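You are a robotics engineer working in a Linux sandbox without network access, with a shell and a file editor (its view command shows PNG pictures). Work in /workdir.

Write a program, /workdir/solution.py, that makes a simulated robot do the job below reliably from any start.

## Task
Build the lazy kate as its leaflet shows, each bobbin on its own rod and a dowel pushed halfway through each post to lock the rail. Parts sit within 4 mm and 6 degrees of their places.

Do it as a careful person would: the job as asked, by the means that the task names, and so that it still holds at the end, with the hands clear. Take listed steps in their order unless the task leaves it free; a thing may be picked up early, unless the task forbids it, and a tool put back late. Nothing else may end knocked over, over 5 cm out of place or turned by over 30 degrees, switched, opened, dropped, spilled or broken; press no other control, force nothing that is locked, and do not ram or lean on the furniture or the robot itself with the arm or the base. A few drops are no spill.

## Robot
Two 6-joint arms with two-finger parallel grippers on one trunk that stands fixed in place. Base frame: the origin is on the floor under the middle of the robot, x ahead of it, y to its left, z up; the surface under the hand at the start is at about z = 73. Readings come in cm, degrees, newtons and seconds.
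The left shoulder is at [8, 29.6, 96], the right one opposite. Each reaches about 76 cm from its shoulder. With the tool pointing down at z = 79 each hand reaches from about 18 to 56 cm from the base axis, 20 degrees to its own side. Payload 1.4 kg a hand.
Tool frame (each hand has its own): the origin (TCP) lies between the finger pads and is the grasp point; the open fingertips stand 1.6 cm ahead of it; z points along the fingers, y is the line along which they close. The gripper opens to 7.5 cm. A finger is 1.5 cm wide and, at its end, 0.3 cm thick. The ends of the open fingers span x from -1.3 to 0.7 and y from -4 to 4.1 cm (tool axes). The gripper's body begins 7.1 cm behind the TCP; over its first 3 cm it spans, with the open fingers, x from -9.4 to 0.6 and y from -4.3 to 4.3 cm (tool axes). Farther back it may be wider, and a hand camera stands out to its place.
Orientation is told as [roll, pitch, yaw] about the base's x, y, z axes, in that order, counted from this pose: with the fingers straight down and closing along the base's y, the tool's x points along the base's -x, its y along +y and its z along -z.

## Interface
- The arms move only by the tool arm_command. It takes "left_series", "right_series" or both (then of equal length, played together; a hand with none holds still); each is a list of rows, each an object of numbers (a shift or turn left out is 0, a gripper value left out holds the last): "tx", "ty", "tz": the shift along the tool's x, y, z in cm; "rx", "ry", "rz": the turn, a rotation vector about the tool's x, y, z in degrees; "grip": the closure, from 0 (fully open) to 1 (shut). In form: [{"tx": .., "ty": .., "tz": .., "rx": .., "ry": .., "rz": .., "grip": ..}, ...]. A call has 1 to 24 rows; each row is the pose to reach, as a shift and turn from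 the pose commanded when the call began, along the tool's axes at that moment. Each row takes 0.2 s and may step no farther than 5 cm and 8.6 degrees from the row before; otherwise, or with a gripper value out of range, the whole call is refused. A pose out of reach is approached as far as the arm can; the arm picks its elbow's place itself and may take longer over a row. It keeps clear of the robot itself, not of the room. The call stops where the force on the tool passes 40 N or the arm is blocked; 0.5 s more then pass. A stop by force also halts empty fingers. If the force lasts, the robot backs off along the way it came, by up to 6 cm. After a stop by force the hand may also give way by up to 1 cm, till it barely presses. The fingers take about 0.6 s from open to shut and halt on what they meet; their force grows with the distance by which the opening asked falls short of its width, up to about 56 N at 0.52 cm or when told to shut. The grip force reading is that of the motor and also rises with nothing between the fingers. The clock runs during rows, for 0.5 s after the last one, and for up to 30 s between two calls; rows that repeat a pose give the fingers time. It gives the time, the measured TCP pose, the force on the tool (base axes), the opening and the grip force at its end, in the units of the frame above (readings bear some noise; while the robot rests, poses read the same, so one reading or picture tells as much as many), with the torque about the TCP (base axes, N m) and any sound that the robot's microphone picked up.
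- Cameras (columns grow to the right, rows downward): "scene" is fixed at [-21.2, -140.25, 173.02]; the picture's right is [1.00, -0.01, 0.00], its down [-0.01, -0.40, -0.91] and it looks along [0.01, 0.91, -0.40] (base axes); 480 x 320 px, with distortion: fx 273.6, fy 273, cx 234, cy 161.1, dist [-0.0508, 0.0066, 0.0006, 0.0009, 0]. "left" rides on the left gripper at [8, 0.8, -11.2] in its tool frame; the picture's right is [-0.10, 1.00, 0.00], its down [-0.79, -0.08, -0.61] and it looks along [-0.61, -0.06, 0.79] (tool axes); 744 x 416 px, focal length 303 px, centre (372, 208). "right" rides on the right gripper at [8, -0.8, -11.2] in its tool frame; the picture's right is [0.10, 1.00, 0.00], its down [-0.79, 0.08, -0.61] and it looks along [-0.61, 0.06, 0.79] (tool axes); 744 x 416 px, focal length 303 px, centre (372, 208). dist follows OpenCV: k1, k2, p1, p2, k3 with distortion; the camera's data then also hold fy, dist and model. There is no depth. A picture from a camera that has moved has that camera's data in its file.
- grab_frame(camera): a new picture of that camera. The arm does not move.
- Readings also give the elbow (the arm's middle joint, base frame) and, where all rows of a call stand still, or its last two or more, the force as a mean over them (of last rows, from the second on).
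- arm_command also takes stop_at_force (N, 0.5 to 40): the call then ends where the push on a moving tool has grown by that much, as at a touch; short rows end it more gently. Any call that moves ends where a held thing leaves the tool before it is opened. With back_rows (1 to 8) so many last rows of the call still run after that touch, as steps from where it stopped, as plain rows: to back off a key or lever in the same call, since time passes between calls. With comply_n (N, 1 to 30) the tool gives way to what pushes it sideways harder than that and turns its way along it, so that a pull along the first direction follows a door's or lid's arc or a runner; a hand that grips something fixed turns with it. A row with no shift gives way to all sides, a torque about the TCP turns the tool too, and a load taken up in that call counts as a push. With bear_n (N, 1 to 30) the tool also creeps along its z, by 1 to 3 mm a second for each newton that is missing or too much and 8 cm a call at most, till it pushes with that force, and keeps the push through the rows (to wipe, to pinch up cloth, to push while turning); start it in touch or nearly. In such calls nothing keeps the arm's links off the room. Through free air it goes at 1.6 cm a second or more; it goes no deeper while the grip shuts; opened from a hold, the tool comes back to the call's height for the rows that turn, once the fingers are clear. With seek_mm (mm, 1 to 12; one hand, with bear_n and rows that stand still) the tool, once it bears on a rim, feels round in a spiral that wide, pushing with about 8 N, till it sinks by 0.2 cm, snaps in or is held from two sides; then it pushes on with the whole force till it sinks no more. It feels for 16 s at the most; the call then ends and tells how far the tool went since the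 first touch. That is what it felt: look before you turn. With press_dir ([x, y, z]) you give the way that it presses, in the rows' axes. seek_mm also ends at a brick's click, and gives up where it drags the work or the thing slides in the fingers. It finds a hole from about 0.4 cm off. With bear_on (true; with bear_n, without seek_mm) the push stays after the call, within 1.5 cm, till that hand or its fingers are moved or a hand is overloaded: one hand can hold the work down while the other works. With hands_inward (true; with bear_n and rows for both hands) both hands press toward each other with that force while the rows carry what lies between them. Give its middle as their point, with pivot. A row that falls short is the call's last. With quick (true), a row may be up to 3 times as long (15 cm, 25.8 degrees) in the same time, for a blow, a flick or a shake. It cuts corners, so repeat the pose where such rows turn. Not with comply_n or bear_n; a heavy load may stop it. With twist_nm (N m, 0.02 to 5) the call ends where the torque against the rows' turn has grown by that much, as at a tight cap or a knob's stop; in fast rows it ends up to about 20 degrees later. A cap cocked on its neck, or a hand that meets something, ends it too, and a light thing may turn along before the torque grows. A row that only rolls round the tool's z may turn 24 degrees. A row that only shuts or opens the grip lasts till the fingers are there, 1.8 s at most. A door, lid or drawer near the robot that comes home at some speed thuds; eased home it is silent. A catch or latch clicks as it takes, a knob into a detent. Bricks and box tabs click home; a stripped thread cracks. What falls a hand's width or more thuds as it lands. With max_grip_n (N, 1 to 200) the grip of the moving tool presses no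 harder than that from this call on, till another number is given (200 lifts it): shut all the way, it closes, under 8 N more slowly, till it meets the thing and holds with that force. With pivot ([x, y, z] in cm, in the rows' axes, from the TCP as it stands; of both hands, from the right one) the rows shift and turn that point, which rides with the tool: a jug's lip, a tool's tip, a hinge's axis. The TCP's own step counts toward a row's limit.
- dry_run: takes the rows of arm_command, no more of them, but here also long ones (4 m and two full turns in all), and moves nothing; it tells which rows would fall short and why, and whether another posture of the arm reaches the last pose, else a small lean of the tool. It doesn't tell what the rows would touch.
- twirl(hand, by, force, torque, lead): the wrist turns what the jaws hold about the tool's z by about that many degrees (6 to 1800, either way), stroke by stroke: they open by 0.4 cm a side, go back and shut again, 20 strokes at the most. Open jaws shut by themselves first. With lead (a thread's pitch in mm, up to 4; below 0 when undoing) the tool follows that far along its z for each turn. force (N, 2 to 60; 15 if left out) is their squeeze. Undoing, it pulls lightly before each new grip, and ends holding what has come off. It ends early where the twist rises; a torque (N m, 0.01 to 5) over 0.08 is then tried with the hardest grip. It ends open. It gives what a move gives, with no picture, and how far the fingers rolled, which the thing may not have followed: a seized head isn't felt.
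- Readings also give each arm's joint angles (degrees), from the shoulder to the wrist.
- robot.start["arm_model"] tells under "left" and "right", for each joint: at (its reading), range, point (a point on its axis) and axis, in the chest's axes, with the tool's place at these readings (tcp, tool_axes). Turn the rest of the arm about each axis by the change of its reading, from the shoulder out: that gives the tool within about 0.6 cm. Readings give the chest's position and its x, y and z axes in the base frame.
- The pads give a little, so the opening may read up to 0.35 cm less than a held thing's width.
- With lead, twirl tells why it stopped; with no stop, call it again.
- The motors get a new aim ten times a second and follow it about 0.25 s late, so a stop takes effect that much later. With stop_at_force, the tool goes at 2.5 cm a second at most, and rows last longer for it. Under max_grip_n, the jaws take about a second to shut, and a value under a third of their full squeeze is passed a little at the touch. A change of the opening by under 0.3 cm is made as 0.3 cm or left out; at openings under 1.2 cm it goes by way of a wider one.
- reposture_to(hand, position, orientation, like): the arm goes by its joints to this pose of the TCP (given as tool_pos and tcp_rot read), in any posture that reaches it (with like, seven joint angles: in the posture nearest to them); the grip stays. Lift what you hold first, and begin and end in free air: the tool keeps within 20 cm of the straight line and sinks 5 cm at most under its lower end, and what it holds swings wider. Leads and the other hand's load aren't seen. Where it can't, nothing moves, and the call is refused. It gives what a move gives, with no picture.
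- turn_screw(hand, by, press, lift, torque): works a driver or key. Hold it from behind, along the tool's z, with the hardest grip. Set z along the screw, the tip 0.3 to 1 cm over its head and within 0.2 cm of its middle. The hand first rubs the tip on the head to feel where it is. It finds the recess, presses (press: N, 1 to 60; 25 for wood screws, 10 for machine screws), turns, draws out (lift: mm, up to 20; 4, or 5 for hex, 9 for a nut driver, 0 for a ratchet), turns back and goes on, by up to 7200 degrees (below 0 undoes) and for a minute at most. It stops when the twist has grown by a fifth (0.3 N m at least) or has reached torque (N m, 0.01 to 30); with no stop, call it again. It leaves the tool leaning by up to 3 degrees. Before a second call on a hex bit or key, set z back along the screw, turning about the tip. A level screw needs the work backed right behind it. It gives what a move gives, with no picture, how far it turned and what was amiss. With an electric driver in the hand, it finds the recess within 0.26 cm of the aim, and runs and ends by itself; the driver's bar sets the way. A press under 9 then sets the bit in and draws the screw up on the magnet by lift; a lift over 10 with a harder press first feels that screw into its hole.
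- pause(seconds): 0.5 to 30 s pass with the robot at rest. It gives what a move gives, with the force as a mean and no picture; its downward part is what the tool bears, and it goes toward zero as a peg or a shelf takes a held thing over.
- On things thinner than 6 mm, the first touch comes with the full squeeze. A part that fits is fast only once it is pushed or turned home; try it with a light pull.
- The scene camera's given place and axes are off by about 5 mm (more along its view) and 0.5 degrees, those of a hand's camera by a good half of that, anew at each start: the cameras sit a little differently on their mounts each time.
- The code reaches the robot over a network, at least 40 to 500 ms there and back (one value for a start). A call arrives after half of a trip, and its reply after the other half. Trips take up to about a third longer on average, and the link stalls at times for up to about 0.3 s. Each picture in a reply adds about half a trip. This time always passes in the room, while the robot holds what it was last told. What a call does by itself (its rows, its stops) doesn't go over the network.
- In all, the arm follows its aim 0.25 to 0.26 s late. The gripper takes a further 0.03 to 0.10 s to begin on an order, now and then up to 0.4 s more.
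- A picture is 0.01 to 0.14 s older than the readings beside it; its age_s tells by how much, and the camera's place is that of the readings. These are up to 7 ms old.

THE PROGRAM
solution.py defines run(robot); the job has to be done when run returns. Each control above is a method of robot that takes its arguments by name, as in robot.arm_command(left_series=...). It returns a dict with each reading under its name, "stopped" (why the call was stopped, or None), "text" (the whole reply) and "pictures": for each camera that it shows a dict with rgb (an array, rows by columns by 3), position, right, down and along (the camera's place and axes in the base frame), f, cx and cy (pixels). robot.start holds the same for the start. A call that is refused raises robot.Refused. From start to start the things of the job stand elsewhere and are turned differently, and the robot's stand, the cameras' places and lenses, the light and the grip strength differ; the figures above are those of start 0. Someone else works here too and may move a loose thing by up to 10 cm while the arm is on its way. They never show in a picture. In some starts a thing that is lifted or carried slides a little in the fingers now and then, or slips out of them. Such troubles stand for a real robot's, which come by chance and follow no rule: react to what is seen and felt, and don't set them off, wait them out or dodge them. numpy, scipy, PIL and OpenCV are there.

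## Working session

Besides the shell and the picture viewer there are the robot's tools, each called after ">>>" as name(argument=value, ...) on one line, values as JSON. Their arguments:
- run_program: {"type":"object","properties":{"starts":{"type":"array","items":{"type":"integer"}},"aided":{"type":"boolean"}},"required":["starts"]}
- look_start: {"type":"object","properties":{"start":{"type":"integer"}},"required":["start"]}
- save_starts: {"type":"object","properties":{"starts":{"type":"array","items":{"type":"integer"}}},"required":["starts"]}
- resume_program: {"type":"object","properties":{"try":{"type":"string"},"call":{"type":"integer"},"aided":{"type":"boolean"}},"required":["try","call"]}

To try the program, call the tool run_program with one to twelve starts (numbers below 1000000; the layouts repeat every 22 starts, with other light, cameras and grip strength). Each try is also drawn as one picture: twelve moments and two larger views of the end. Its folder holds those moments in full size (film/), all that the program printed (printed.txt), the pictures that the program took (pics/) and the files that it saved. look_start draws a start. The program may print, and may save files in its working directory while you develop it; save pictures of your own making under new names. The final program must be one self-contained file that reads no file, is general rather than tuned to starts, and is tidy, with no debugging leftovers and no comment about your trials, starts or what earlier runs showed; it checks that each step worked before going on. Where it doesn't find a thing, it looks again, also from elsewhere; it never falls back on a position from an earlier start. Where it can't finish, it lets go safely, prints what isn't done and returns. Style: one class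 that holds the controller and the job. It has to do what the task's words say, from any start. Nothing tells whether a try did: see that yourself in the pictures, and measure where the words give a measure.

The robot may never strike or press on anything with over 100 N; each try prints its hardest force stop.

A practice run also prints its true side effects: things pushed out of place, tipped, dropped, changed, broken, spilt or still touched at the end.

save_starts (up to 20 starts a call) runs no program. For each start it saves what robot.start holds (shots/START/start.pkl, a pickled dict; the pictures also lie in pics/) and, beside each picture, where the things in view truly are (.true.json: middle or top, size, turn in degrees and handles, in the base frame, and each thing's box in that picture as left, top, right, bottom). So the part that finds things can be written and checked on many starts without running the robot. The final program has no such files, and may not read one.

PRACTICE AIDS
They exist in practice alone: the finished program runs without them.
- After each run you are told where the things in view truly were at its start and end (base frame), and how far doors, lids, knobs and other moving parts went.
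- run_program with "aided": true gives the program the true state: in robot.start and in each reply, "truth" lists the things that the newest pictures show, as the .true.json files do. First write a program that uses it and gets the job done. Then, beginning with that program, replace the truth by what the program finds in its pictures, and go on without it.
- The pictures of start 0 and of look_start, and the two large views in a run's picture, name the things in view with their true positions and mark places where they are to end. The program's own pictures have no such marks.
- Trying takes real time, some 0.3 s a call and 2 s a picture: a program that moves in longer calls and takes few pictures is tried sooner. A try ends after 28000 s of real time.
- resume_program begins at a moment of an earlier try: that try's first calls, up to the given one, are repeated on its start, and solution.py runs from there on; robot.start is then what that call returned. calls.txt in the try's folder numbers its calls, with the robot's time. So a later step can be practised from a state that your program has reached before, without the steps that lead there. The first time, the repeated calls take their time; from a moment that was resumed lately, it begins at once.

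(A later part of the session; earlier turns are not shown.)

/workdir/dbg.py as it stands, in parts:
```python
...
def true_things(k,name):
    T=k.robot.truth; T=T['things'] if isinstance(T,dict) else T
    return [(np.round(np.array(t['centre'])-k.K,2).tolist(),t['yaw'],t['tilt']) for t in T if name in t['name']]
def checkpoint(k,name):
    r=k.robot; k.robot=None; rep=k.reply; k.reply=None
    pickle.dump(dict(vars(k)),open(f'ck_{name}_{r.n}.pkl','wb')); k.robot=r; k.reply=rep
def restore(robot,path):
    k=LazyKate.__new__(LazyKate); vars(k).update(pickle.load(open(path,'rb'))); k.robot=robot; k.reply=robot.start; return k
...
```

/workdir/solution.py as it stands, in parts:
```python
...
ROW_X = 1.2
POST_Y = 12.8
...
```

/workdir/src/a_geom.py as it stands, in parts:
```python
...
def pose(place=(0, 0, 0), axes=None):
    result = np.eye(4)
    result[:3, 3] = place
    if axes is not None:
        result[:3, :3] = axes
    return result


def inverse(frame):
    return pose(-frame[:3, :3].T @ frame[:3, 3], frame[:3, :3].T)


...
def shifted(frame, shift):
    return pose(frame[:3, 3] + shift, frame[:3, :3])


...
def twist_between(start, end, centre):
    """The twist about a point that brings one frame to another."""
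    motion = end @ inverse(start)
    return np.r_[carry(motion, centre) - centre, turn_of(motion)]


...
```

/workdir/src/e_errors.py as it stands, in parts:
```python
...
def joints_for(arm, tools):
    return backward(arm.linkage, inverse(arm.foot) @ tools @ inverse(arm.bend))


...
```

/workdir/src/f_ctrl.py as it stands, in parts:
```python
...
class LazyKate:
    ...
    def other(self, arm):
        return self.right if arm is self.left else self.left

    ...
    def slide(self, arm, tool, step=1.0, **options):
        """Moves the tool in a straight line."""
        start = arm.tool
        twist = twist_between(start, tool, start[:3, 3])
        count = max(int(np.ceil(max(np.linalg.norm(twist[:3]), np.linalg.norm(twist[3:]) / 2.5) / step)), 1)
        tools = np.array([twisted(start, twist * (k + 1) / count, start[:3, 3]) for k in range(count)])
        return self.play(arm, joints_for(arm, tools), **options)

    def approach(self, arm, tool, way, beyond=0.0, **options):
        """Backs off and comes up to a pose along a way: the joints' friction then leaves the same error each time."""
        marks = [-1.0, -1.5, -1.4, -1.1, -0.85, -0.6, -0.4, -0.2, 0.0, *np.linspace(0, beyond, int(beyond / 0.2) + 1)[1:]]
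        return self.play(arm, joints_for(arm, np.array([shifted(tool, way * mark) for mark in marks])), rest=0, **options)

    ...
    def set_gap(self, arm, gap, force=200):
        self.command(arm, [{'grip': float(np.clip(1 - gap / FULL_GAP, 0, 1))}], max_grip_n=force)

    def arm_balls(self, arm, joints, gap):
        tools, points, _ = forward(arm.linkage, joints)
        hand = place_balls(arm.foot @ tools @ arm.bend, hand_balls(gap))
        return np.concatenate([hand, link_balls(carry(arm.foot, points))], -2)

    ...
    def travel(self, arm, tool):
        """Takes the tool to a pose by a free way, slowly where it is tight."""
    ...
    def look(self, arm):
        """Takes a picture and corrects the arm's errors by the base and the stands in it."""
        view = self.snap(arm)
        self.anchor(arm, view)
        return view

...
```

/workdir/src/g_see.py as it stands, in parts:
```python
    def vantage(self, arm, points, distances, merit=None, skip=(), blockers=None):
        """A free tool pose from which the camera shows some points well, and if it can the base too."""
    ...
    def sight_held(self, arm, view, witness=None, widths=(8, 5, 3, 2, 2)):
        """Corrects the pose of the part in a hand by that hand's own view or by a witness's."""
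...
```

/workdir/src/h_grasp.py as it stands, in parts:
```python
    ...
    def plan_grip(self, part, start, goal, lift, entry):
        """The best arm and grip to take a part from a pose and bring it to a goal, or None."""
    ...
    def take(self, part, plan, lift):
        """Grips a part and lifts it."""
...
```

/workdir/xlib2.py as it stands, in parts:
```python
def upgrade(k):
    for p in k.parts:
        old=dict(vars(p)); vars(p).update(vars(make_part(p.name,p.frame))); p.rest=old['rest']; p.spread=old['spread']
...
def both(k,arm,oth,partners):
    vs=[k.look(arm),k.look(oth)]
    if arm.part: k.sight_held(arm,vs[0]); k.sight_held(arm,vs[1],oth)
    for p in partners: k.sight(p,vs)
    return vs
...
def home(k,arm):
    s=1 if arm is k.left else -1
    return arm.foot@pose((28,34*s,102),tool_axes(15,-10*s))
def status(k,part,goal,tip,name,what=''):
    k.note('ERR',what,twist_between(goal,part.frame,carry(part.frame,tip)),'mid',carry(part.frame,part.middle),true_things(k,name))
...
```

```bash
cd /workdir && cat dbg.py mk.py off.py xlib2.py x4.py t1.py; cat dev.py; python tab.py
```

```text
import pickle, time, traceback, os
np.set_printoptions(precision=2, suppress=True, linewidth=170)
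class Rec:
    def __init__(s, robot): s.r=robot; s.start=robot.start; s.Refused=robot.Refused; s.log=[]; s.n=0; s.truth=robot.start.get('truth')
    def __getattr__(s, name):
        f=getattr(s.r,name)
        def g(**kw):
            rep=f(**kw); s.n+=1
            if rep.get('truth'): s.truth=rep['truth']
            s.log.append((name,kw,{**rep,'pictures':{c:{a:b for a,b in p.items() if a!='rgb'} for c,p in (rep.get('pictures') or {}).items()}}))
            return rep
        return g
OUT=open('notes.txt','w')
def _note(self,*a): print(f'[{self.robot.n}]',*a,file=OUT,flush=True)
def _trace(self,arm,rows,options):
    r=self.reply; s=arm.side
    extra=[l for l in r['text'].split('\n') if l.strip() and not any(l.startswith(k) for k in ('time','left_','right_','chest','truth','  ','left joints','right joints'))]
    self.note(f"t={r['time']} {s} n={len(rows)} {({a:b for a,b in options.items() if a!='press_dir'} or '')} last={np.array([rows[-1].get(k,0) for k in ('tx','ty','tz','rx','ry','rz')])} tool={arm.tool[:3,3]} F={r[s+'_wrist_force']} gap={arm.gap} stop={r['stopped']}", ' | '.join(extra)[:400])
LazyKate.note=_note; LazyKate.trace=_trace
def true_things(k,name):
    T=k.robot.truth; T=T['things'] if isinstance(T,dict) else T
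    return [(np.round(np.array(t['centre'])-k.K,2).tolist(),t['yaw'],t['tilt']) for t in T if name in t['name']]
def checkpoint(k,name):
    r=k.robot; k.robot=None; rep=k.reply; k.reply=None
    pickle.dump(dict(vars(k)),open(f'ck_{name}_{r.n}.pkl','wb')); k.robot=r; k.reply=rep
def restore(robot,path):
    k=LazyKate.__new__(LazyKate); vars(k).update(pickle.load(open(path,'rb'))); k.robot=robot; k.reply=robot.start; return k
def run(robot):
    rec=Rec(robot); t0=time.time(); c0=time.process_time()
    try: main(rec)
    except Exception: traceback.print_exc(file=OUT); print(traceback.format_exc()[-600:])
    pickle.dump((({k:v for k,v in robot.start.items() if k!='pictures'},{c:{a:b for a,b in p.items() if a!='rgb'} for c,p in (robot.start.get('pictures') or {}).items()}),rec.log),open('log.pkl','wb'))
    print('calls',rec.n,'real',round(time.time()-t0),'cpu',round(time.process_time()-c0))
import glob,sys
src=''.join(open(f).read() for f in sorted(glob.glob('/workdir/src/[a-y]_*.py')))
out=src+'\n'+open('/workdir/dbg.py').read()+'\n'+''.join(open(f).read() for f in sys.argv[1:])
compile(out,'s','exec')
open('/workdir/solution.py','w').write(out)
import glob,sys,pickle,time,os,types
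os.chdir('/tmp')
for _f in sorted(glob.glob('/workdir/src/[a-y]_*.py')): pass
exec(compile(''.join(open(f).read() for f in sorted(glob.glob('/workdir/src/[a-y]_*.py'))),'src','exec'))
exec(open('/workdir/dbg.py').read())
os.chdir('/workdir')
class Dummy: start={}; n=0
LazyKate.note=lambda s,*a:print(*a)
def upgrade(k):
    for p in k.parts:
        old=dict(vars(p)); vars(p).update(vars(make_part(p.name,p.frame))); p.rest=old['rest']; p.spread=old['spread']
def text(k): k.note('   TEXT',[l for l in k.reply['text'].split('\n') if 'mean' in l or ':' not in l or 'went' in l or 'sound' in l])
def both(k,arm,oth,partners):
    vs=[k.look(arm),k.look(oth)]
    if arm.part: k.sight_held(arm,vs[0]); k.sight_held(arm,vs[1],oth)
    for p in partners: k.sight(p,vs)
    return vs
def hover(k,part,goal,lift,way,travel,arms,tip,name,partners=(),shift=lambda:np.zeros(3),rounds=3):
    t0=time.process_time()
    plan=k.plan_grip(part,part.frame,goal,lift,-way*(travel+2)); score,arm,grip,end=plan.score,plan.arm,plan.grip,plan.goal@plan.grip
    k.note('plan',score,arm.side,'grip',grip[:3,3],'toolz',(plan.start@grip)[:3,2],'->',end[:3,2],'cpu',time.process_time()-t0)
    goal=end@inverse(grip); oth=k.other(arm)
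    k.travel(oth,home(k,oth))
    k.take(part,plan,lift)
    v=k.look(arm); k.sight_held(arm,v)
    above=shifted(goal,-way*(travel+2.5))
    hj=joints_for(arm,np.array([shifted(end,-way*(travel+2.5)),shifted(end,-way*travel/2),end]))
    blockers=k.arm_balls(arm,hj,plan.width+1).reshape(-1,4)
    mouth=carry(shifted(goal,-way*travel),tip); own=unit((mouth-(end@arm.camera)[:3,3])*(1,1,0))
    w=k.vantage(oth,[mouth+way*.2,mouth-way*1,mouth-way*3],(22,26,31),lambda r:3*np.linalg.norm(cross(r,own),axis=1),[part,*partners],blockers)
    k.travel(oth,w)
    k.travel(arm,above@inverse(arm.hold))
    for gap in [1.2]+[.35]*(rounds-1):
        tgt=shifted(goal,-way*(travel+gap)+shift())
        k.approach(arm,tgt@inverse(arm.hold),way)
        both(k,arm,oth,partners)
        tgt=shifted(goal,-way*(travel+gap)+shift())
        k.note('ERR tip',twist_between(tgt,part.frame,carry(part.frame,tip)),'mid',carry(part.frame,part.middle),true_things(k,name),'shift',shift())
    return arm,oth,goal
def home(k,arm):
    s=1 if arm is k.left else -1
    return arm.foot@pose((28,34*s,102),tool_axes(15,-10*s))
def status(k,part,goal,tip,name,what=''):
    k.note('ERR',what,twist_between(goal,part.frame,carry(part.frame,tip)),'mid',carry(part.frame,part.middle),true_things(k,name))
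def release(k,arm):
    part=arm.part; arm.part=None; k.set_gap(arm,arm.gap+LEAVING_PLAY); k.slide(arm,arm.tool@pose((0,0,-6)),.8)
def main(robot):
    k=restore(robot,'/workdir/runs/011_start0/ck_rods_101.pkl'); upgrade(k)
    O=np.zeros(3)
    for part,rod,h in zip(k.washers,k.rods,(8,6,9)):
        shift=lambda:carry(rod.frame,15*Z)-carry(rod.rest,15*Z)
        arm,oth,goal=hover(k,part,rod.rest@pose((0,0,h)),3*Z,-Z,15-h,[k.left],O,'washer',[rod],shift)
        k.approach(arm,shifted(goal,(15-h)*Z+shift())@inverse(arm.hold),-Z,1.0,stop_at_force=12); status(k,part,shifted(goal,(14-h)*Z),O,'washer','in')
        k.slide(arm,goal@inverse(arm.hold),.6,stop_at_force=12); both(k,arm,oth,[rod]); status(k,part,goal,O,'washer','down')
        release(k,arm); part.rest=part.frame=rod.rest@pose((0,0,1.9)); both(k,arm,oth,[part]); status(k,part,part.rest,O,'washer','end')
    checkpoint(k,'washers')
    for name,i in zip(('yellow','blue','red'),(1,0,2)):
        part=k.bobbins[name]; rod=k.rods[i]; h=3.4 if i!=1 else 2.6
        shift=lambda:carry(rod.frame,15*Z)-carry(rod.rest,15*Z)
        arm,oth,goal=hover(k,part,rod.rest@pose((0,0,h)),3*Z,-Z,15-h,[k.right],O,name,[rod],shift)
        checkpoint(k,name)
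        k.approach(arm,shifted(goal,(15-h)*Z+shift())@inverse(arm.hold),-Z,1.0,stop_at_force=12); both(k,arm,oth,[rod]); status(k,part,shifted(goal,(14-h)*Z),O,name,'in')
        if k.slide(arm,goal@inverse(arm.hold),.6,stop_at_force=12): return
        both(k,arm,oth,[rod]); status(k,part,goal,O,name,'down')
        release(k,arm); part.rest=part.frame=rod.rest@pose((0,0,2.4)); both(k,arm,oth,[part]); status(k,part,part.rest,O,name,'end')
    checkpoint(k,'bobbins')
exec(open('off.py').read()); exec(open('xlib2.py').read())
k=restore(Dummy,'runs/014_start0/ck_bobbins_186.pkl'); upgrade(k)
def show(n,p):
    print(n,None if p is None else (round(p.score,1),p.arm.side,p.grip[:3,3],(p.start@p.grip)[:3,2],(p.goal@p.grip)[:3,2],joints_for(p.arm,p.goal@p.grip)))
show('rail',k.plan_grip(k.rail,k.rail.frame,pose((ROW_X,0,13.6)),3*Z,5.4*Z))
k.rail.frame=pose((ROW_X,0,13.6))
for d in k.dowels:
  for y in (-POST_Y,POST_Y):
    show('dowel',k.plan_grip(d,d.frame,pose((ROW_X+1,y,15.2),turn((0,-90,0))),3*Z,-4*X))
show('peg',k.plan_grip(k.peg,k.peg.frame,pose((*PEG_HOLE,.9)),3*Z,4*Z))
show('guide',k.plan_grip(k.guide,k.guide.frame,pose((*GUIDE_HOLE,.9)),3*Z,4*Z))
import json,glob,pickle,time,os,sys
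for _f in sorted(glob.glob('/workdir/src/[a-e]_*.py')): exec(compile(open(_f).read(),_f,'exec'))
np.set_printoptions(precision=2,suppress=True,linewidth=170)
def load(f):
    j=json.load(open(f[:-4]+'.json')); j['rgb']=cv2.imread(f)[:,:,::-1]; v=make_view(j); v.name=f; v.read=v.frame.copy(); return v
def dark_mask(v):
    m=((v.rgb.max(2)<95)&(v.rgb.max(2)-v.rgb.min(2)<22)).astype(np.uint8); m[:140]=0
    m=cv2.morphologyEx(m,cv2.MORPH_OPEN,np.ones((3,3))); n,l,st,_=cv2.connectedComponentsWithStats(m)
    m=np.isin(l,[k for k in range(1,n) if st[k,4]>1500]).astype(np.uint8); m[340:,130:600]=1
    v.hidden=cv2.dilate(m,np.ones((9,9)))>0
def truth_scene(s,things=None):
    T=things or json.load(open(f'/workdir/shots/{s%22}/pics/000_scene.true.json'))['things']
    g=[t for t in T if 'dowel' in t['name']]; K=pose((g[0]['centre'][0]+12.5,max(t['centre'][1] for t in g)+24,73.9))
    S=[body('table',[block('table',(9,0,-2.4),(70,130,3),edges=False)],K),body('board',BOARD,K),body('base',BASE,K)]
    S+=[body('post',POST,K@pose((x,y,.2))) for x,y in POST_STANDS]+[body('rod',ROD,K@pose((x,y,0))) for x,y in ROD_STANDS]+[body('washer',WASHER,K@pose((x,y,.8))) for x,y in WASHER_STANDS]
    S+=[body('dowel',DOWEL,K@pose((x-3.2,y,1.53),turn((0,90,0)))) for x,y in DOWEL_STANDS]+[body('guide',GUIDE,K@pose((*GUIDE_STAND,.2)))]
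    for t in T:
        c=np.array(t['centre']); n=t['name']
        if n=='top rail': S.append(body('rail',RAIL,pose(c,turn((0,0,t['yaw']+90)))@pose((0,0,-.6))))
        if 'plying' in n and not t['tilt']: S.append(body(n.split()[0],bobbin_shape(n.split()[0]),pose(c-5*Z)))
        if 'tension peg' in n and not t['tilt']: S.append(body('peg',PEG,pose(c-2.35*Z)))
    S.append(body('leaflet',[block('paper',(28.1,0,13.25),(0.3,42,32.6),axes=turn((0,35.6,0)),edges=False)],K))
    return S
def draw(v,bodies,scene,box=None,scale=2,width=2):
    im=cv2.resize(v.rgb[:,:,::-1].astype(np.uint8),None,fx=scale,fy=scale,interpolation=cv2.INTER_CUBIC)
    e=outline(v,bodies,scene)
    if len(e.points):
        px=project(v,e.points)[0]; f,s=find_edges(v,e,width); ok=(np.abs(((f-px)*e.normal).sum(1))<1.2)&(s>.3)
        for p,o,k in zip(px,ok,e.kind): cv2.circle(im,tuple(((p+.5)*scale*16-8).astype(int)),14 if scale>1.5 else 8,((0,255,0) if k!=1 else (255,255,0)) if o else (255,0,255),-1,cv2.LINE_AA,4)
    if box: im=im[int(max(box[1],0)*scale):int(box[3]*scale),int(max(box[0],0)*scale):int(box[2]*scale)]
    im=im.copy(); cv2.putText(im,os.path.basename(getattr(v,'name',''))[:-4],(4,14),0,.5,(0,255,255),1)
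    return im
def sheet(ims,out,cols=2):
    h=max(i.shape[0] for i in ims); w=max(i.shape[1] for i in ims); ims=[np.pad(i,((0,h-i.shape[0]),(0,w-i.shape[1]),(0,0))) for i in ims]
    while len(ims)%cols: ims.append(ims[0]*0)
    cv2.imwrite(out,np.vstack([np.hstack(ims[k:k+cols]) for k in range(0,len(ims),cols)]))
== start 0 [31.5, 23.95, 99.3] [27.32, -0.45, 96.25] [-0.02, -0.0, 95.99] [ -21.2  -140.25  173.02]
   blapeg [44.3,-31.5,76.2]y7 | blubobb [50.0,-17.8,78.9]y162 | endpost [46.5,34.0,82.3]y-90 [46.5,43.0,82.3]y-90 | leawash [36.5,31.0,74.9]y-90 [36.5,38.5,74.9]y-90 [36.5,46.0,74.9]y-90 | locdowe [34.0,-22.0,75.4]y-90 [34.0,-16.0,75.4]y-90 | redbobb [66.3,-20.8,78.9]y-77 | sterod [56.5,32.0,81.4]y-90 [56.5,38.5,81.4]y-90 [56.5,45.0,81.4]y-90 | toprail [32.5,8.0,75.3]y-90 | wooguid [56.5,-29.0,78.3]y-90 | yelbobb [59.4,-11.7,78.9]y57
== start 1 [30.59, 25.01, 96.23] [26.89, -5.2, 96.21] [-0.01, 0.01, 96.01] [-200.57 -223.54  228.31]
   blapeg [60.1,-37.8,76.2]y-129 | blubobb [58.6,-8.7,78.9]y-38 | endpost [46.5,29.0,82.3]y-90 [46.5,38.0,82.3]y-90 | leawash [36.5,26.0,74.9]y-90 [36.5,33.5,74.9]y-90 [36.5,41.0,74.9]y-90 | locdowe [34.0,-27.0,75.4]y-90 [34.0,-21.0,75.4]y-90 | redbobb [29.1,-38.8,78.9]y120 | sterod [56.5,27.0,81.4]y-90 [56.5,33.5,81.4]y-90 [56.5,40.0,81.4]y-90 | toprail [35.2,6.0,74.9]y-101t2 | wooguid [56.5,-34.0,78.3]y-90 | yelbobb [64.8,-25.1,78.9]y23
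== start 2 [22.49, 49.77, 100.27] [28.74, -41.77, 96.01] [-0.01, -0.01, 95.99] [-180.65 -134.01  228.13]
   blubobb [53.3,-11.5,78.9]y-48 | bobyarn [-6.9,72.4,77.9]y30 | drospin [-10.3,77.4,108.4]y-90t11 [-0.7,77.4,108.4]y90t11 | endpost [41.5,24.0,82.3]y-90 | leawash [31.5,21.0,74.9]y-90 [31.5,28.5,74.9]y-90 [31.5,36.0,74.9]y-90 | locdowe [29.0,-32.0,75.4]y-90 [29.0,-26.0,75.4]y-90 | redbobb [44.7,-40.2,78.9]y-109 | sterod [51.5,35.0,81.4]y-90 | toprail [27.3,2.7,75.1]y105t2 | wooguid [51.5,-39.0,78.3]y-90 | yelbobb [34.4,-53.9,75.7]y171t90
== start 3 [28.37, 27.26, 96.25] [26.94, -4.15, 96.27] [-0.01, 0.0, 96.0] [  2.27   0.49 148.68]
   blapeg [28.5,-30.0,76.2]y24 | blubobb [55.5,-19.1,78.9]y27 | endpost [46.5,34.0,82.3]y-90 [46.5,43.0,82.3]y-90 | leawash [36.5,31.0,74.9]y-90 [36.5,38.5,74.9]y-90 [36.5,46.0,74.9]y-90 | locdowe [34.0,-22.0,75.4]y-90 [34.0,-16.0,75.4]y-90 | redbobb [46.7,-21.0,78.9]y179 | sterod [56.5,32.0,81.4]y-90 [56.5,38.5,81.4]y-90 [56.5,45.0,81.4]y-90 | toprail [32.5,8.0,75.3]y-90 | wooguid [56.5,-29.0,78.3]y-90 | yelbobb [65.3,-22.0,78.9]y66
== start 4 [31.62, 23.84, 102.74] [27.29, 0.7, 96.27] [0.0, -0.01, 96.0] [ -75.41 -139.16  184.89]
   blapeg [59.1,-33.8,76.2]y-47 | blubobb [49.3,-16.2,78.9]y136 | endpost [41.5,34.0,82.3]y-90 [41.5,43.0,82.3]y-90 | leawash [31.5,31.0,74.9]y-90 [31.5,38.5,74.9]y-90 [31.5,46.0,74.9]y-90 | locdowe [29.0,-22.0,75.4]y-90 [29.0,-16.0,75.4]y-90 | redbobb [60.0,-24.0,78.9]y136 | sterod [51.5,32.0,81.4]y-90 [51.5,38.5,81.4]y-90 [51.5,45.0,81.4]y-90 | toprail [23.2,8.7,74.5]y93 | wooguid [51.5,-29.0,78.3]y-90 | yelbobb [41.1,-32.2,78.9]y87
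== start 5 [35.58, 22.23, 96.22] [31.99, -9.44, 96.25] [-0.0, -0.02, 96.0] [ -89.75 -242.86  153.12]
   blapeg [66.1,-32.3,76.2]y-3 | blubobb [59.0,-12.7,78.9]y-14 | endpost [46.5,24.0,82.3]y-90 [46.5,33.0,82.3]y-90 | leawash [36.5,21.0,74.9]y-90 [36.5,28.5,74.9]y-90 [36.5,36.0,74.9]y-90 | locdowe [34.0,-32.0,75.4]y-90 [34.0,-26.0,75.4]y-90 | redbobb [48.6,-53.1,75.7]y174t90 | sterod [56.5,22.0,81.4]y-90 [56.5,28.5,81.4]y-90 [56.5,35.0,81.4]y-90 | toprail [29.9,-6.4,74.9]y-100t2 | wooguid [56.5,-39.0,78.3]y-90 | yelbobb [62.6,-40.5,78.9]y1
== start 6 [33.36, 21.32, 98.31] [28.28, -42.82, 95.9] [0.0, -0.02, 95.99] [  2.17  -0.99 148.64]
   blapeg [57.5,-33.2,76.2]y5 | blubobb [53.8,-19.9,78.9]y-46 | endpost [41.5,24.0,82.3]y-90 [41.5,33.0,82.3]y-90 | lazbase [41.5,-2.0,75.1]y-90 | leawash [31.5,21.0,74.9]y-90 [31.5,28.5,74.9]y-90 [31.5,36.0,74.9]y-90 | locdowe [29.0,-32.0,75.4]y-90 [29.0,-26.0,75.4]y-90 | redbobb [37.7,-39.7,78.9]y-58 | sterod [51.5,22.0,81.4]y-90 [51.5,28.5,81.4]y-90 | toprail [27.5,-2.0,75.3]y-90 | wooguid [51.5,-39.0,78.3]y-90 | yelbobb [27.6,-43.0,78.9]y131
== start 7 [32.91, 28.6, 99.31] [27.25, -3.38, 96.21] [0.0, 0.0, 96.0] [ -87.6  -114.03  228.28]
   blapeg [56.8,-29.5,76.2]y-155 | blubobb [48.0,-22.8,78.9]y-113 | endpost [46.5,29.0,82.3]y-90 [46.5,38.0,82.3]y-90 | leawash [36.5,26.0,74.9]y-90 [36.5,33.5,74.9]y-90 [36.5,41.0,74.9]y-90 | locdowe [34.0,-27.0,75.4]y-90 [34.0,-21.0,75.4]y-90 | redbobb [50.3,-36.4,78.9]y42 | sterod [56.5,27.0,81.4]y-90 [56.5,33.5,81.4]y-90 [56.5,40.0,81.4]y-90 | toprail [32.5,3.0,75.3]y-90 | wooguid [56.5,-34.0,78.3]y-90 | yelbobb [30.4,-36.0,78.9]y-107
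== start 8 [24.65, 47.75, 96.12] [30.65, -13.49, 100.79] [-0.02, 0.02, 96.01] [ -36.53 -208.56  152.84]
   blapeg [57.5,-25.0,76.2]y-56 | blubobb [46.6,-29.2,78.9]y-80 | endpost [46.5,19.0,82.3]y-90 [46.5,28.0,82.3]y-90 | leawash [36.5,16.0,74.9]y-90 [36.5,23.5,74.9]y-90 [36.5,31.0,74.9]y-90 | locdowe [34.0,-37.0,75.4]y-90 [34.0,-31.0,75.4]y-90 | redbobb [55.2,-58.8,75.7]y5t90 | sterod [56.5,17.0,81.4]y-90 [56.5,23.5,81.4]y-90 [56.5,30.0,81.4]y-90 | toprail [34.1,-11.7,75.1]y77t2 | wooguid [56.5,-44.0,78.3]y-90 | yelbobb [60.1,-17.8,78.9]y84
== start 9 [28.04, 28.0, 96.23] [27.32, 0.38, 98.34] [-0.0, 0.02, 96.0] [ -66.04 -226.57  169.63]
   blapeg [32.1,-3.2,76.2]y124 | blubobb [24.1,-34.3,78.9]y-25 | endpost [41.5,29.0,82.3]y-90 [41.5,38.0,82.3]y-90 | leawash [31.5,26.0,74.9]y-90 [31.5,33.5,74.9]y-90 [31.5,41.0,74.9]y-90 | locdowe [29.0,-27.0,75.4]y-90 [29.0,-21.0,75.4]y-90 | redbobb [43.2,-31.1,78.9]y170 | sterod [51.5,27.0,81.4]y-90 [51.5,33.5,81.4]y-90 [51.5,40.0,81.4]y-90 | toprail [26.6,6.4,75.3]y90 | wooguid [51.5,-34.0,78.3]y-90 | yelbobb [61.0,-23.2,78.9]y142
== start 10 [34.81, 18.95, 96.2] [31.59, -11.22, 96.21] [0.02, -0.01, 96.0] [-152.04 -126.12  171.31]
   blapeg [49.5,-46.2,75.3]y-29 | blubobb [60.6,-30.1,78.9]y-138 | endpost [46.5,24.0,82.3]y-90 [46.5,33.0,82.3]y-90 | leawash [36.5,21.0,74.9]y-90 [36.5,28.5,74.9]y-90 [36.5,36.0,74.9]y-90 | locdowe [34.0,-32.0,75.4]y-90 [34.0,-26.0,75.4]y-90 | redbobb [32.6,-44.8,78.9]y-167 | sterod [56.5,22.0,81.4]y-90 [56.5,28.5,81.4]y-90 [56.5,35.0,81.4]y-90 | toprail [32.5,-6.6,75.1]y110t2 | wooguid [56.5,-39.0,78.3]y-90 | yelbobb [59.3,6.4,78.9]y-140
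== start 11 [29.3, 33.79, 96.23] [30.84, -37.31, 96.04] [-0.01, 0.0, 96.02] [ -45.92 -116.95  227.69]
   blapeg [37.2,-4.0,76.2]y66 | blubobb [65.2,-24.6,78.9]y-66 | endpost [46.5,34.0,82.3]y-90 [46.5,43.0,82.3]y-90 | lazbase [46.5,8.0,75.1]y-90 | leawash [36.5,31.0,74.9]y-90 [36.5,38.5,74.9]y-90 [36.5,46.0,74.9]y-90 | locdowe [34.0,-22.0,75.4]y-90 [34.0,-16.0,75.4]y-90 | redbobb [53.1,-22.3,78.9]y120 | sterod [56.5,32.0,81.4]y-90 [56.5,38.5,81.4]y-90 | toprail [41.3,-11.3,74.5]y-177 | wooguid [56.5,-29.0,78.3]y-90 | yelbobb [57.5,5.5,78.9]y128
== start 12 [29.41, 40.5, 96.25] [31.33, -35.66, 95.88] [0.0, 0.01, 96.0] [-100.44 -178.6   149.55]
   blapeg [38.9,-5.9,76.2]y-88 | blubobb [39.7,-21.9,78.9]y93 | endpost [46.5,39.0,82.3]y-90 [46.5,48.0,82.3]y-90 | lazbase [46.5,13.0,75.1]y-90 | leawash [36.5,36.0,74.9]y-90 [36.5,43.5,74.9]y-90 [36.5,51.0,74.9]y-90 | locdowe [34.0,-17.0,75.4]y-90 [34.0,-11.0,75.4]y-90 | redbobb [49.6,-28.0,78.9]y-114 | sterod [56.5,37.0,81.4]y-90 [56.5,43.5,81.4]y-90 [56.5,50.0,81.4]y-90 | toprail [33.1,11.7,75.3]y-100 | yelbobb [50.8,-12.7,78.9]y146
== start 13 [32.05, 23.05, 96.26] [27.34, -0.37, 96.27] [0.0, 0.0, 96.01] [ -37.7  -187.59  192.63]
   blapeg [27.5,-19.1,76.2]y-44 | blubobb [63.1,-35.9,78.9]y-88 | endpost [46.5,29.0,82.3]y-90 [46.5,38.0,82.3]y-90 | leawash [36.5,26.0,74.9]y-90 [36.5,33.5,74.9]y-90 [36.5,41.0,74.9]y-90 | locdowe [34.0,-27.0,75.4]y-90 [34.0,-21.0,75.4]y-90 | redbobb [44.0,-33.0,78.9]y-94 | sterod [56.5,27.0,81.4]y-90 [56.5,33.5,81.4]y-90 [56.5,40.0,81.4]y-90 | toprail [32.5,3.0,75.3]y-90 | wooguid [56.5,-34.0,78.3]y-90 | yelbobb [34.1,-47.5,75.7]y-12t90
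== start 14 [31.18, 12.35, 96.23] [35.42, -17.42, 96.22] [0.02, 0.02, 95.99] [ -42.08 -192.72  175.73]
   blapeg [58.2,-43.5,76.2]y167 | blubobb [23.4,-42.3,78.9]y179 | endpost [41.5,19.0,82.3]y-90 [41.5,28.0,82.3]y-90 | leawash [31.5,16.0,74.9]y-90 [31.5,23.5,74.9]y-90 [31.5,31.0,74.9]y-90 | locdowe [29.0,-37.0,75.4]y-90 [29.0,-31.0,75.4]y-90 | redbobb [39.7,-46.7,78.9]y-23 | sterod [51.5,17.0,81.4]y-90 [51.5,23.5,81.4]y-90 [51.5,30.0,81.4]y-90 | toprail [27.5,-7.0,75.3]y-90 | wooguid [51.5,-44.0,78.3]y-90 | yelbobb [43.9,-31.7,78.9]y-123
== start 15 [33.04, 21.99, 96.23] [27.04, -4.61, 96.22] [0.01, -0.01, 96.01] [ -46.94 -166.91  217.99]
   blapeg [32.5,-36.7,76.2]y16 | blubobb [50.5,-28.8,78.9]y-2 | endpost [46.5,24.0,82.3]y-90 [46.5,33.0,82.3]y-90 | leawash [36.5,21.0,74.9]y-90 [36.5,28.5,74.9]y-90 [36.5,36.0,74.9]y-90 | locdowe [34.0,-32.0,75.4]y-90 [34.0,-26.0,75.4]y-90 | redbobb [58.4,-29.8,78.9]y9 | sterod [56.5,22.0,81.4]y-90 [56.5,28.5,81.4]y-90 [56.5,35.0,81.4]y-90 | toprail [29.3,-6.2,74.9]y-91t15 | wooguid [56.5,-39.0,78.3]y-90 | yelbobb [59.8,-17.1,78.9]y80
== start 16 [32.49, 22.54, 96.2] [27.66, -43.69, 99.76] [-0.01, 0.0, 96.01] [-112.82 -152.58  175.27]
   blapeg [58.7,-43.8,76.2]y-86 | blubobb [46.8,-54.0,75.7]y0t90 | endpost [46.5,24.0,82.3]y-90 [46.5,33.0,82.3]y-90 | lazbase [46.5,-2.0,75.1]y-90 | leawash [36.5,21.0,74.9]y-90 [36.5,28.5,74.9]y-90 [36.5,36.0,74.9]y-90 | locdowe [34.0,-32.0,75.4]y-90 [34.0,-26.0,75.4]y-90 | redbobb [29.4,-39.4,78.9]y-36 | sterod [56.5,22.0,81.4]y-90 [56.5,28.5,81.4]y-90 | toprail [32.5,-2.0,75.3]y-90 | wooguid [56.5,-39.0,78.3]y-90 | yelbobb [44.2,-30.0,78.9]y166
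== start 17 [31.22, 24.34, 96.21] [27.29, -0.7, 96.25] [-0.0, 0.01, 96.01] [ -90.77 -155.69  172.26]
   blapeg [33.0,-50.5,74.1]y-12t90 | blubobb [61.3,-24.1,78.9]y-36 | endpost [41.5,34.0,82.3]y-90 [41.5,43.0,82.3]y-90 | leawash [31.5,31.0,74.9]y-90 [31.5,38.5,74.9]y-90 [31.5,46.0,74.9]y-90 | locdowe [29.0,-22.0,75.4]y-90 [29.0,-16.0,75.4]y-90 | redbobb [44.7,-26.0,78.9]y45 | sterod [51.5,32.0,81.4]y-90 [51.5,38.5,81.4]y-90 [51.5,45.0,81.4]y-90 | toprail [27.6,4.2,75.1]y-111t2 | wooguid [51.5,-29.0,78.3]y-90 | yelbobb [52.9,-14.8,78.9]y176
== start 18 [33.59, 20.99, 96.22] [29.15, -41.34, 100.66] [-0.0, -0.0, 95.98] [-164.14 -156.03  198.23]
   blapeg [35.9,-38.7,76.2]y-13 | blubobb [52.8,-48.7,75.7]y165t90 | bluboar [55.5,3.0,74.9]y-90 | endpost [46.5,29.0,82.3]y-90 [46.5,38.0,82.3]y-90 | lazbase [46.5,3.0,75.1]y-90 | leawash [36.5,26.0,74.9]y-90 [36.5,33.5,74.9]y-90 [36.5,41.0,74.9]y-90 | locdowe [34.0,-27.0,75.4]y-90 [34.0,-21.0,75.4]y-90 | redbobb [64.5,-36.2,78.9]y-105 | sterod [56.5,27.0,81.4]y-90 | toprail [32.5,3.0,75.3]y-90 | wooguid [56.5,-34.0,78.3]y-90 | yelbobb [50.8,-23.3,78.9]y-7
== start 19 [29.07, 16.46, 102.12] [31.47, -11.15, 99.19] [-0.01, 0.01, 96.0] [ -60.24 -119.96  229.86]
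   blapeg [44.8,-38.4,76.2]y88 | blubobb [65.4,-36.6,78.9]y-36 | endpost [46.5,24.0,82.3]y-90 [46.5,33.0,82.3]y-90 | leawash [36.5,21.0,74.9]y-90 [36.5,28.5,74.9]y-90 [36.5,36.0,74.9]y-90 | locdowe [34.0,-32.0,75.4]y-90 [34.0,-26.0,75.4]y-90 | redbobb [47.0,-27.9,78.9]y-3 | sterod [56.5,22.0,81.4]y-90 [56.5,28.5,81.4]y-90 [56.5,35.0,81.4]y-90 | toprail [32.5,-2.0,75.3]y-90 | wooguid [56.5,-39.0,78.3]y-90 | yelbobb [58.8,-6.5,78.9]y-45
== start 20 [28.42, 27.57, 101.65] [27.21, -1.98, 96.29] [-0.0, -0.02, 96.01] [-173.5  -224.72  232.14]
   blubobb [46.8,-14.6,78.9]y-68 | endpost [46.5,34.0,82.3]y-90 [46.5,43.0,82.3]y-90 | lazbase [46.5,8.0,75.1]y-90 | leawash [36.5,31.0,74.9]y-90 [36.5,38.5,74.9]y-90 [36.5,46.0,74.9]y-90 | locdowe [34.0,-22.0,75.4]y-90 [34.0,-16.0,75.4]y-90 | redbobb [35.3,-11.2,78.9]y-93 | sterod [56.5,32.0,81.4]y-90 [56.5,38.5,81.4]y-90 [56.5,45.0,81.4]y-90 | toprail [36.9,8.5,74.5]y93 | wooguid [56.5,-29.0,78.3]y-90 | yelbobb [64.1,-25.8,78.9]y23
== start 21 [30.14, 25.56, 100.93] [27.01, -4.78, 98.78] [-0.0, 0.0, 95.99] [ -53.06 -114.9   232.51]
   blapeg [28.1,-28.0,76.2]y-71 | blubobb [48.4,-19.2,78.9]y-46 | endpost [46.5,29.0,82.3]y-90 [46.5,38.0,82.3]y-90 | leawash [36.5,26.0,74.9]y-90 [36.5,33.5,74.9]y-90 [36.5,41.0,74.9]y-90 | locdowe [34.0,-27.0,75.4]y-90 [34.0,-21.0,75.4]y-90 | redbobb [42.0,-35.7,78.9]y115 | sterod [56.5,27.0,81.4]y-90 [56.5,33.5,81.4]y-90 [56.5,40.0,81.4]y-90 | toprail [32.5,-1.7,75.1]y-76t2 | wooguid [56.5,-34.0,78.3]y-90 | yelbobb [63.0,-30.3,78.9]y-27
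```

```bash
cd /workdir && ls runs/014_start0 runs/014_start0/film runs/014_start0/pics | head -80; cat x1.py | head -60; cat start0/pics/000_scene.true.json 2>/dev/null | head -80
```

```text
runs/014_start0:
calls.txt
ck_blue_144.pkl
ck_bobbins_186.pkl
ck_red_176.pkl
ck_washers_90.pkl
ck_yellow_112.pkl
film
film.png
log.pkl
notes.txt
pics
printed.txt
solution.py

runs/014_start0/film:
00_284s.png
01_300s.png
02_316s.png
03_356s.png
04_377s.png
05_400s.png
06_424s.png
07_447s.png
08_476s.png
09_531s.png
10_560s.png
11_576s.png

runs/014_start0/pics:
226_right.json
226_right.png
230_left.json
230_left.png
233_left.json
233_left.png
238_left.json
238_left.png
242_left.json
242_left.png
243_right.json
243_right.png
246_left.json
246_left.png
247_right.json
247_right.png
249_left.json
249_left.png
250_right.json
250_right.png
253_left.json
253_left.png
254_right.json
254_right.png
257_left.json
257_left.png
258_right.json
258_right.png
263_left.json
263_left.png
266_left.json
266_left.png
270_left.json
270_left.png
275_left.json
275_left.png
276_right.json
276_right.png
278_left.json
278_left.png
279_right.json
279_right.png
281_left.json
281_left.png
282_right.json
282_right.png
286_left.json
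286_left.png
287_right.json
287_right.png
def setup(k,K):
    k.K=np.array(K)
    side=[(t,0) for t in (30,40,50,60,70)]
    k.posts=[make_part('post',POST,pose((x,y,.2)),2.8,2,[(30,0),(40,0),(50,0),(60,-.3),(70,-.6)],[(9,0),(10.5,0),(12,-.3)]) for x,y in POST_STANDS]
    k.rods=[make_part('rod',ROD,pose((x,y,0)),0.8,24,[(30,0),(40,0),(50,0),(60,-.3),(70,-.6)],[(7,0.3),(8.5,0),(10,-.3)]) for x,y in ROD_STANDS]
    k.washers=[make_part('washer',WASHER,pose((x,y,.8)),4.2,24,[(40,0),(45,0.5),(50,1)],[(.6,0)],force=20) for x,y in WASHER_STANDS]
    k.dowels=[make_part('dowel',DOWEL,pose((x-3.2,y,1.53),turn((0,90,0))),.7,24,side,[(1,0)]) for x,y in DOWEL_STANDS]
    k.guide=make_part('guide',GUIDE,pose((*GUIDE_STAND,.2)),1.8,2,side,[(5,0)])
    k.parts=k.posts+k.rods+k.washers+k.dowels+[k.guide]
    T=k.robot.start['truth']; T=T['things'] if isinstance(T,dict) else T
    k.bobbins={}
    for t in T:
        c=np.array(t['centre'])-k.K; n=t['name']
        if n=='top rail': k.rail=make_part('rail',RAIL,pose(c-.6*Z,turn((0,0,t['yaw']+90))),3,2,side,[(1,0)]); k.parts.append(k.rail)
        if 'plying' in n:
            b=make_part(n.split()[0],bobbin_shape(n.split()[0]),pose(c-5*Z),4.8,24,[(50,0),(60,0),(70,0)],[(5,0),(6.5,0),(8,-.5)],force=30); k.bobbins[b.name]=b; k.parts.append(b)
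        if 'tension peg' in n: k.peg=make_part('peg',PEG,pose(c-2.35*Z),2.2,24,[(0,0),(15,0),(30,0),(45,0)],[(3.7,0)]); k.parts.append(k.peg)
def text(k): k.note('   TEXT',k.reply['text'].replace('\n',' | ')[:900])
def hover(k,part,goal,lift,way,travel,arms,tip,name):
    t0=time.process_time()
    score,arm,grip,end=k.plan_grip(part,goal,lift,-way*(travel+2),arms)
    k.note('plan',score,arm.side,'grip',grip[:3,3],'toolz',(part.frame@grip)[:3,2],'->',end[:3,2],'cpu',time.process_time()-t0)
    goal=end@inverse(grip)
    oth=k.other(arm)
    k.take(arm,part,grip,lift)
    v=k.look(arm); k.sight_held(arm,v)
    above=shifted(goal,-way*(travel+2))
    hj=joints_for(arm,np.array([shifted(end,-way*(travel+2)),end]))
    blockers=k.arm_balls(arm,hj,part.width+2).reshape(-1,4)
    mouth=carry(shifted(goal,-way*travel),tip); own=unit((mouth-(end@arm.camera)[:3,3])*(1,1,0))
    w=k.vantage(oth,[mouth-way*.3,mouth-way*2,mouth-way*5],(22,26,31),lambda r:3*np.linalg.norm(cross(r,own),axis=1),[part],blockers)
    k.travel(oth,w)
    k.travel(arm,above@inverse(arm.hold))
    for gap in (2,.4,.4):
        tgt=shifted(goal,-way*(travel+gap))
        k.slide(arm,tgt@inverse(arm.hold),.5)
        k.note('settle',k.settle(arm,tgt@inverse(arm.hold),carry(arm.hold,tip)))
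        v=k.look(arm); k.sight_held(arm,v); w=k.look(oth); k.sight_held(arm,w,oth)
        k.note('ERR tip',twist_between(tgt,part.frame,carry(part.frame,tip)),'mid',carry(part.frame,part.middle),true_things(k,name))
    return arm,oth,goal
def observe(k,arm,oth,goal,tip,name,part):
    v=k.look(arm); w=k.look(oth)
    if arm.part: k.sight_held(arm,v); k.sight_held(arm,w,oth)
    else: part.spread=spread_of(.3,2); k.sight(oth,w,part); k.sight(arm,v,part)
    k.note('ERR goal',twist_between(goal,part.frame,carry(part.frame,tip)),'mid',carry(part.frame,part.middle),true_things(k,name))
def release(k,arm):
    part=arm.part; arm.part=None; k.set_gap(arm,min(part.width+2,7.5)); k.slide(arm,arm.tool@pose((0,0,-6)),.8)
def main(robot):
    k=LazyKate(robot); k.find_kit(); setup(k,(46.5,8,73.9))
    for a in k.arms: k.note(a.side,inverse(a.foot)[:3,3],turn_of(a.foot),a.terms)
    for a in k.arms:
        v=k.look(a)
        for p in k.parts: k.sight(a,v,p)
    for part,y in zip(k.posts,(-POST_Y,POST_Y)):
        arm,oth,goal=hover(k,part,pose((ROW_X,y,BASE_TOP-1.8)),4*Z,-Z,1.8,[k.left],np.zeros(3),'post')
        checkpoint(k,'hover')
        k.command(arm,[{}]*3,bear_n=12,seek_mm=4,press_dir=(arm.tool[:3,:3].T@-Z).tolist()); text(k)
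        observe(k,arm,oth,goal,np.zeros(3),'post',part)
        release(k,arm); observe(k,arm,oth,goal,np.zeros(3),'post',part)
        checkpoint(k,'post')
```

View /workdir/start0/pics/000_right.png

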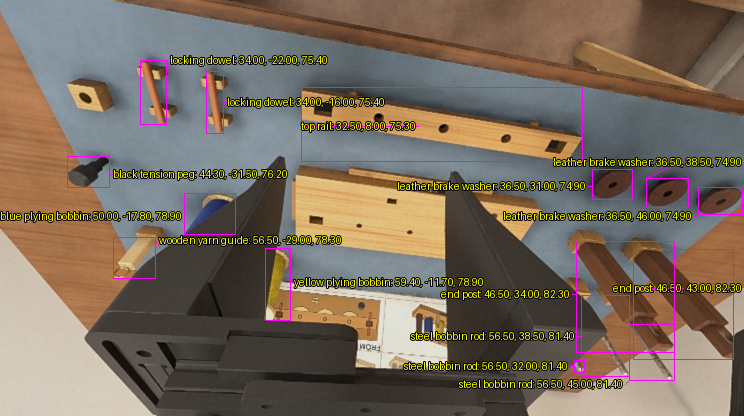

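```bash
cd /workdir && ls -t v | head -40; tail -30 runs/014_start0/notes.txt | cut -c1-260
```

```text
m.png
a.png
b.png
[173] held right witness red 0.71 95 [-0.01  0.02  0.07 -0.4  -0.09  0.07]
[173] sight rod 0.83 50 [-0.25 -0.18 -0.01  1.59 -2.24  0.  ]
[173] ERR tip [-0.22  0.31  0.03 -0.05 -0.04  0.47] mid [ 0.44  6.93 20.87] [([0.4, 7.0, 20.9], -35.0, 0)] shift [-0.54 -0.39 -0.01]
[174] t=560.4 right n=9  last=[ 0.1  -0.35 -0.12  0.36 -0.05  0.3 ] tool=[ 0.74  6.67 25.81] F=[3.5, 3.4, -0.6] gap=5.5 stop=None 
[175] anchor right 0.98 39 [-0.03 -0.03 -0.02 -0.1   0.12  0.1 ]
[176] anchor left 0.99 114 [ 0.03  0.04  0.02 -0.02  0.04 -0.03]
[176] held right own red 0.83 100 [ 0.01 -0.01 -0.01  0.2   0.08  0.01]
[176] held right witness red 0.72 95 [-0.01  0.02  0.05 -0.3  -0.08  0.06]
[176] sight rod 0.8 49 [-0.26 -0.17 -0.01  1.57 -2.34  0.  ]
[176] ERR tip [ 0.01 -0.03 -0.01 -0.01  0.02  0.09] mid [ 0.65  6.59 20.83] [([0.6, 6.6, 20.9], -35.0, 0)] shift [-0.56 -0.38 -0.01]
[177] t=564.7 right n=14 {'stop_at_force': 12} last=[ 1.1  -0.06  0.76  0.07 -0.02  0.04] tool=[ 0.78  6.71 24.6 ] F=[1.6, 2.8, 0.2] gap=5.5 stop=None 
[178] anchor right 0.96 50 [-0.06 -0.03 -0.02 -0.06  0.1   0.08]
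[179] anchor left 0.98 114 [ 0.03  0.04  0.02 -0.02  0.04 -0.04]
[179] held right own red 0.83 100 [-0.03 -0.02 -0.01  0.15  0.09 -0.02]
[179] held right witness red 0.74 94 [ 0.06 -0.01  0.11 -0.24 -0.04  0.03]
[179] sight rod 0.81 44 [-0.23 -0.14 -0.01  1.18 -1.96 -0.  ]
[179] ERR in [-0.51 -0.39  0.08  0.16 -0.1   0.15] mid [ 0.68  6.6  19.58] [([0.7, 6.6, 19.7], -35.0, 1)]
[180] t=570.6 right n=19 {'stop_at_force': 12} last=[ 8.52 -0.95  6.34  0.14  0.15  0.09] tool=[ 1.36  7.14 13.97] F=[-1.4, -0.8, 0.2] gap=5.5 stop=None 
[181] anchor right 0.99 81 [ 0.01 -0.01  0.11 -0.05  0.05  0.06]
[182] anchor left 0.96 97 [ 0.03  0.03  0.01 -0.02  0.03 -0.03]
[182] held right own red 0.78 64 [ 0.02  0.01  0.04 -0.08  0.06  0.01]
[182] held right witness red 0.6 31 [ 0.07 -0.04  0.03 -0.08 -0.09  0.05]
[182] sight rod 0.64 21 [-0.02 -0.05 -0.01  0.42 -0.2  -0.  ]
[182] ERR down [ 0.03  0.03  0.12 -0.16  0.14  0.12] mid [1.24 7.05 9.02] [([1.3, 7.1, 9.2], -35.0, 0)]
[183] t=572.7 right n=1 {'max_grip_n': 200} last=[0 0 0 0 0 0] tool=[ 1.55  7.33 14.27] F=[-0.8, 0.0, -0.1] gap=6.29 stop=None 
[184] t=575.2 right n=9  last=[ 0.09  0.18 -5.95  0.    0.07  0.01] tool=[-0.97  3.04 17.26] F=[2.7, 2.5, -0.1] gap=6.29 stop=None 
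[185] anchor right 0.97 71 [-0.05 -0.02 -0.05  0.01  0.09  0.12]
[186] anchor left 0.98 90 [ 0.03 -0.    0.03  0.02  0.05 -0.02]
[186] sight red 0.82 128 [-0.06 -0.   -0.06  0.48 -0.02 -0.02]
[186] ERR end [-0.06  0.04 -0.06  0.48 -0.02 -0.02] mid [1.14 7.   7.84] [([1.2, 7.0, 7.9], -35.0, 0)]
```

View /workdir/runs/014_start0/film.png

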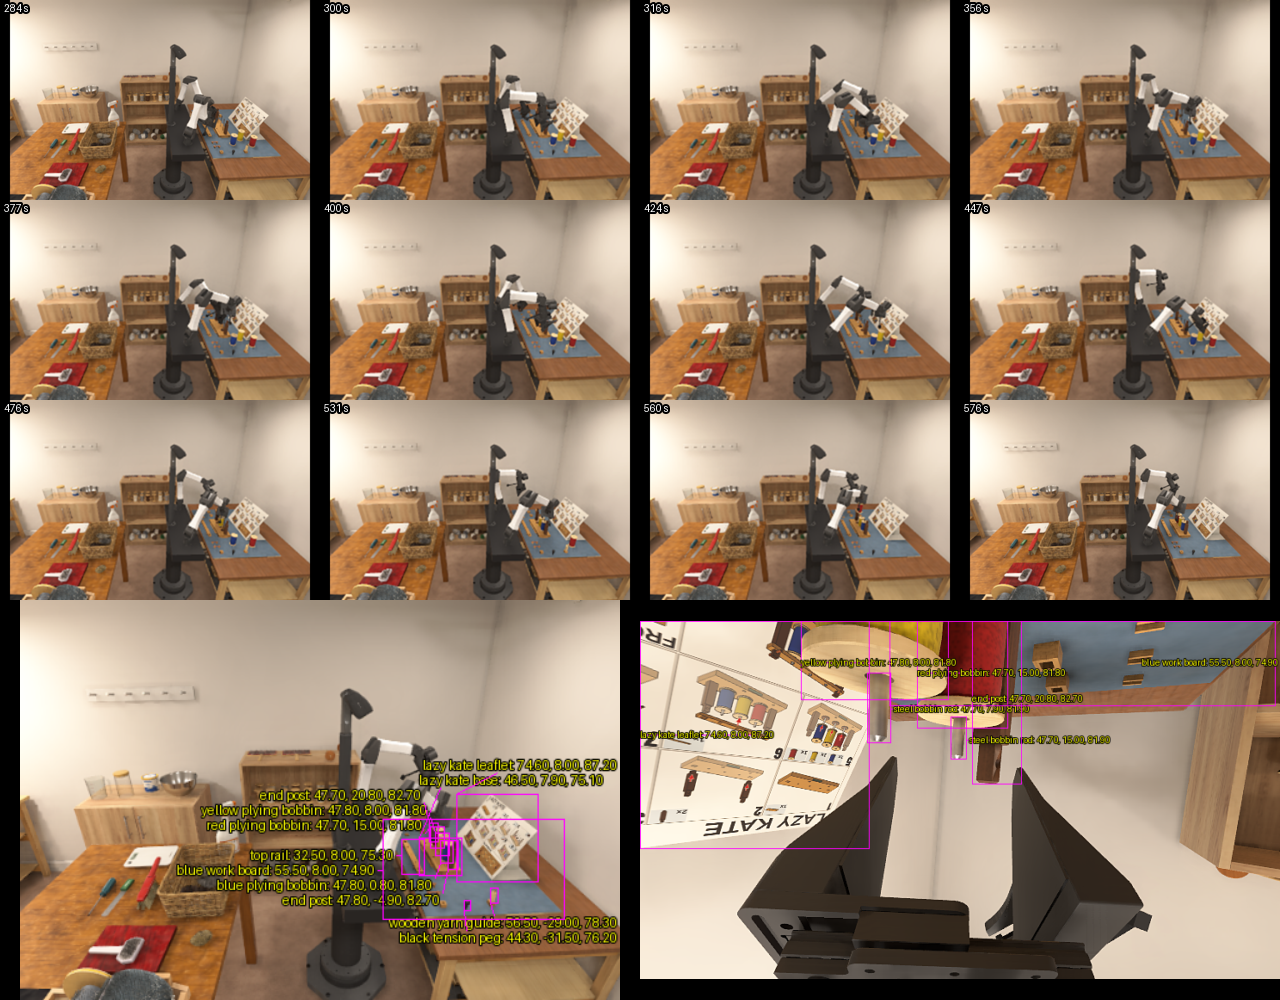

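```bash
cd /workdir && cat > x5.py <<'EOF'
def main(robot):
    k=restore(robot,'/workdir/runs/014_start0/ck_bobbins_186.pkl'); upgrade(k)
    O=np.zeros(3)
    R,L=k.right,k.left
    k.set_gap(R,7.5); k.set_gap(L,7.5)
    k.travel(L,home(k,L))
    views=[]
    for pts,d,m in (([(ROW_X-.8,-POST_Y,15.2)],(14,),lambda r:8*r[:,0]),([(-12.5,-27,1.9)],(17,),lambda r:8*np.abs(r[:,1])),([(-12.5,-27,1.9)],(17,),lambda r:8*r[:,0]),([(10,-37,8.6),(10,-37,4)],(17,),lambda r:8*r[:,0])):
        k.travel(R,k.vantage(R,pts,d,m,[k.guide]+k.dowels)); v=k.look(R); k.note('view',v.frame[:3,3]); views.append((robot.n,v.frame))
    pickle.dump(views,open('views.pkl','wb'))
    k.travel(R,home(k,R))
    part=k.rail; goal=pose((ROW_X,0,13.6)); way=-Z; travel=3.4
    plan=k.plan_grip(part,part.frame,goal,3*Z,5.4*Z); arm=plan.arm; oth=k.other(arm); goal=plan.goal
    k.note('plan',plan.score,arm.side,plan.grip[:3,3],(plan.goal@plan.grip)[:3,2])
    k.take(part,plan,3*Z)
    v=k.look(arm); k.sight_held(arm,v); status(k,part,goal,O,'rail','lifted')
    end=goal@plan.grip
    hj=joints_for(arm,np.array([shifted(end,5.5*Z),shifted(end,2*Z),end]))
    blockers=k.arm_balls(arm,hj,plan.width+1).reshape(-1,4)
    pts=[(ROW_X,y,17.6) for y in (-14,-7,7,14)]+[(ROW_X,y,16) for y in (-POST_Y,POST_Y)]
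    w=k.vantage(oth,pts,(26,31,36),None,[part,*k.posts],blockers)
    k.travel(oth,w)
    k.travel(arm,shifted(goal,6*Z)@inverse(arm.hold))
    for gap in (1.2,.35,.35):
        tgt=shifted(goal,(travel+gap)*Z)
        k.approach(arm,tgt@inverse(arm.hold),way)
        both(k,arm,oth,k.posts+k.rods)
        k.note('ERR',twist_between(tgt,part.frame,part.frame[:3,3]),true_things(k,'rail'),true_things(k,'post'),true_things(k,'rod'))
    checkpoint(k,'rail')
    k.approach(arm,shifted(goal,travel*Z)@inverse(arm.hold),-Z,1.0,stop_at_force=12); both(k,arm,oth,k.posts+k.rods); status(k,part,shifted(goal,2.4*Z),O,'rail','in')
    k.slide(arm,goal@inverse(arm.hold),.3,stop_at_force=12); both(k,arm,oth,k.posts+k.rods); status(k,part,goal,O,'rail','down')
    checkpoint(k,'rail')
EOF
python mk.py xlib2.py x5.py
```

```text
(no output)
```

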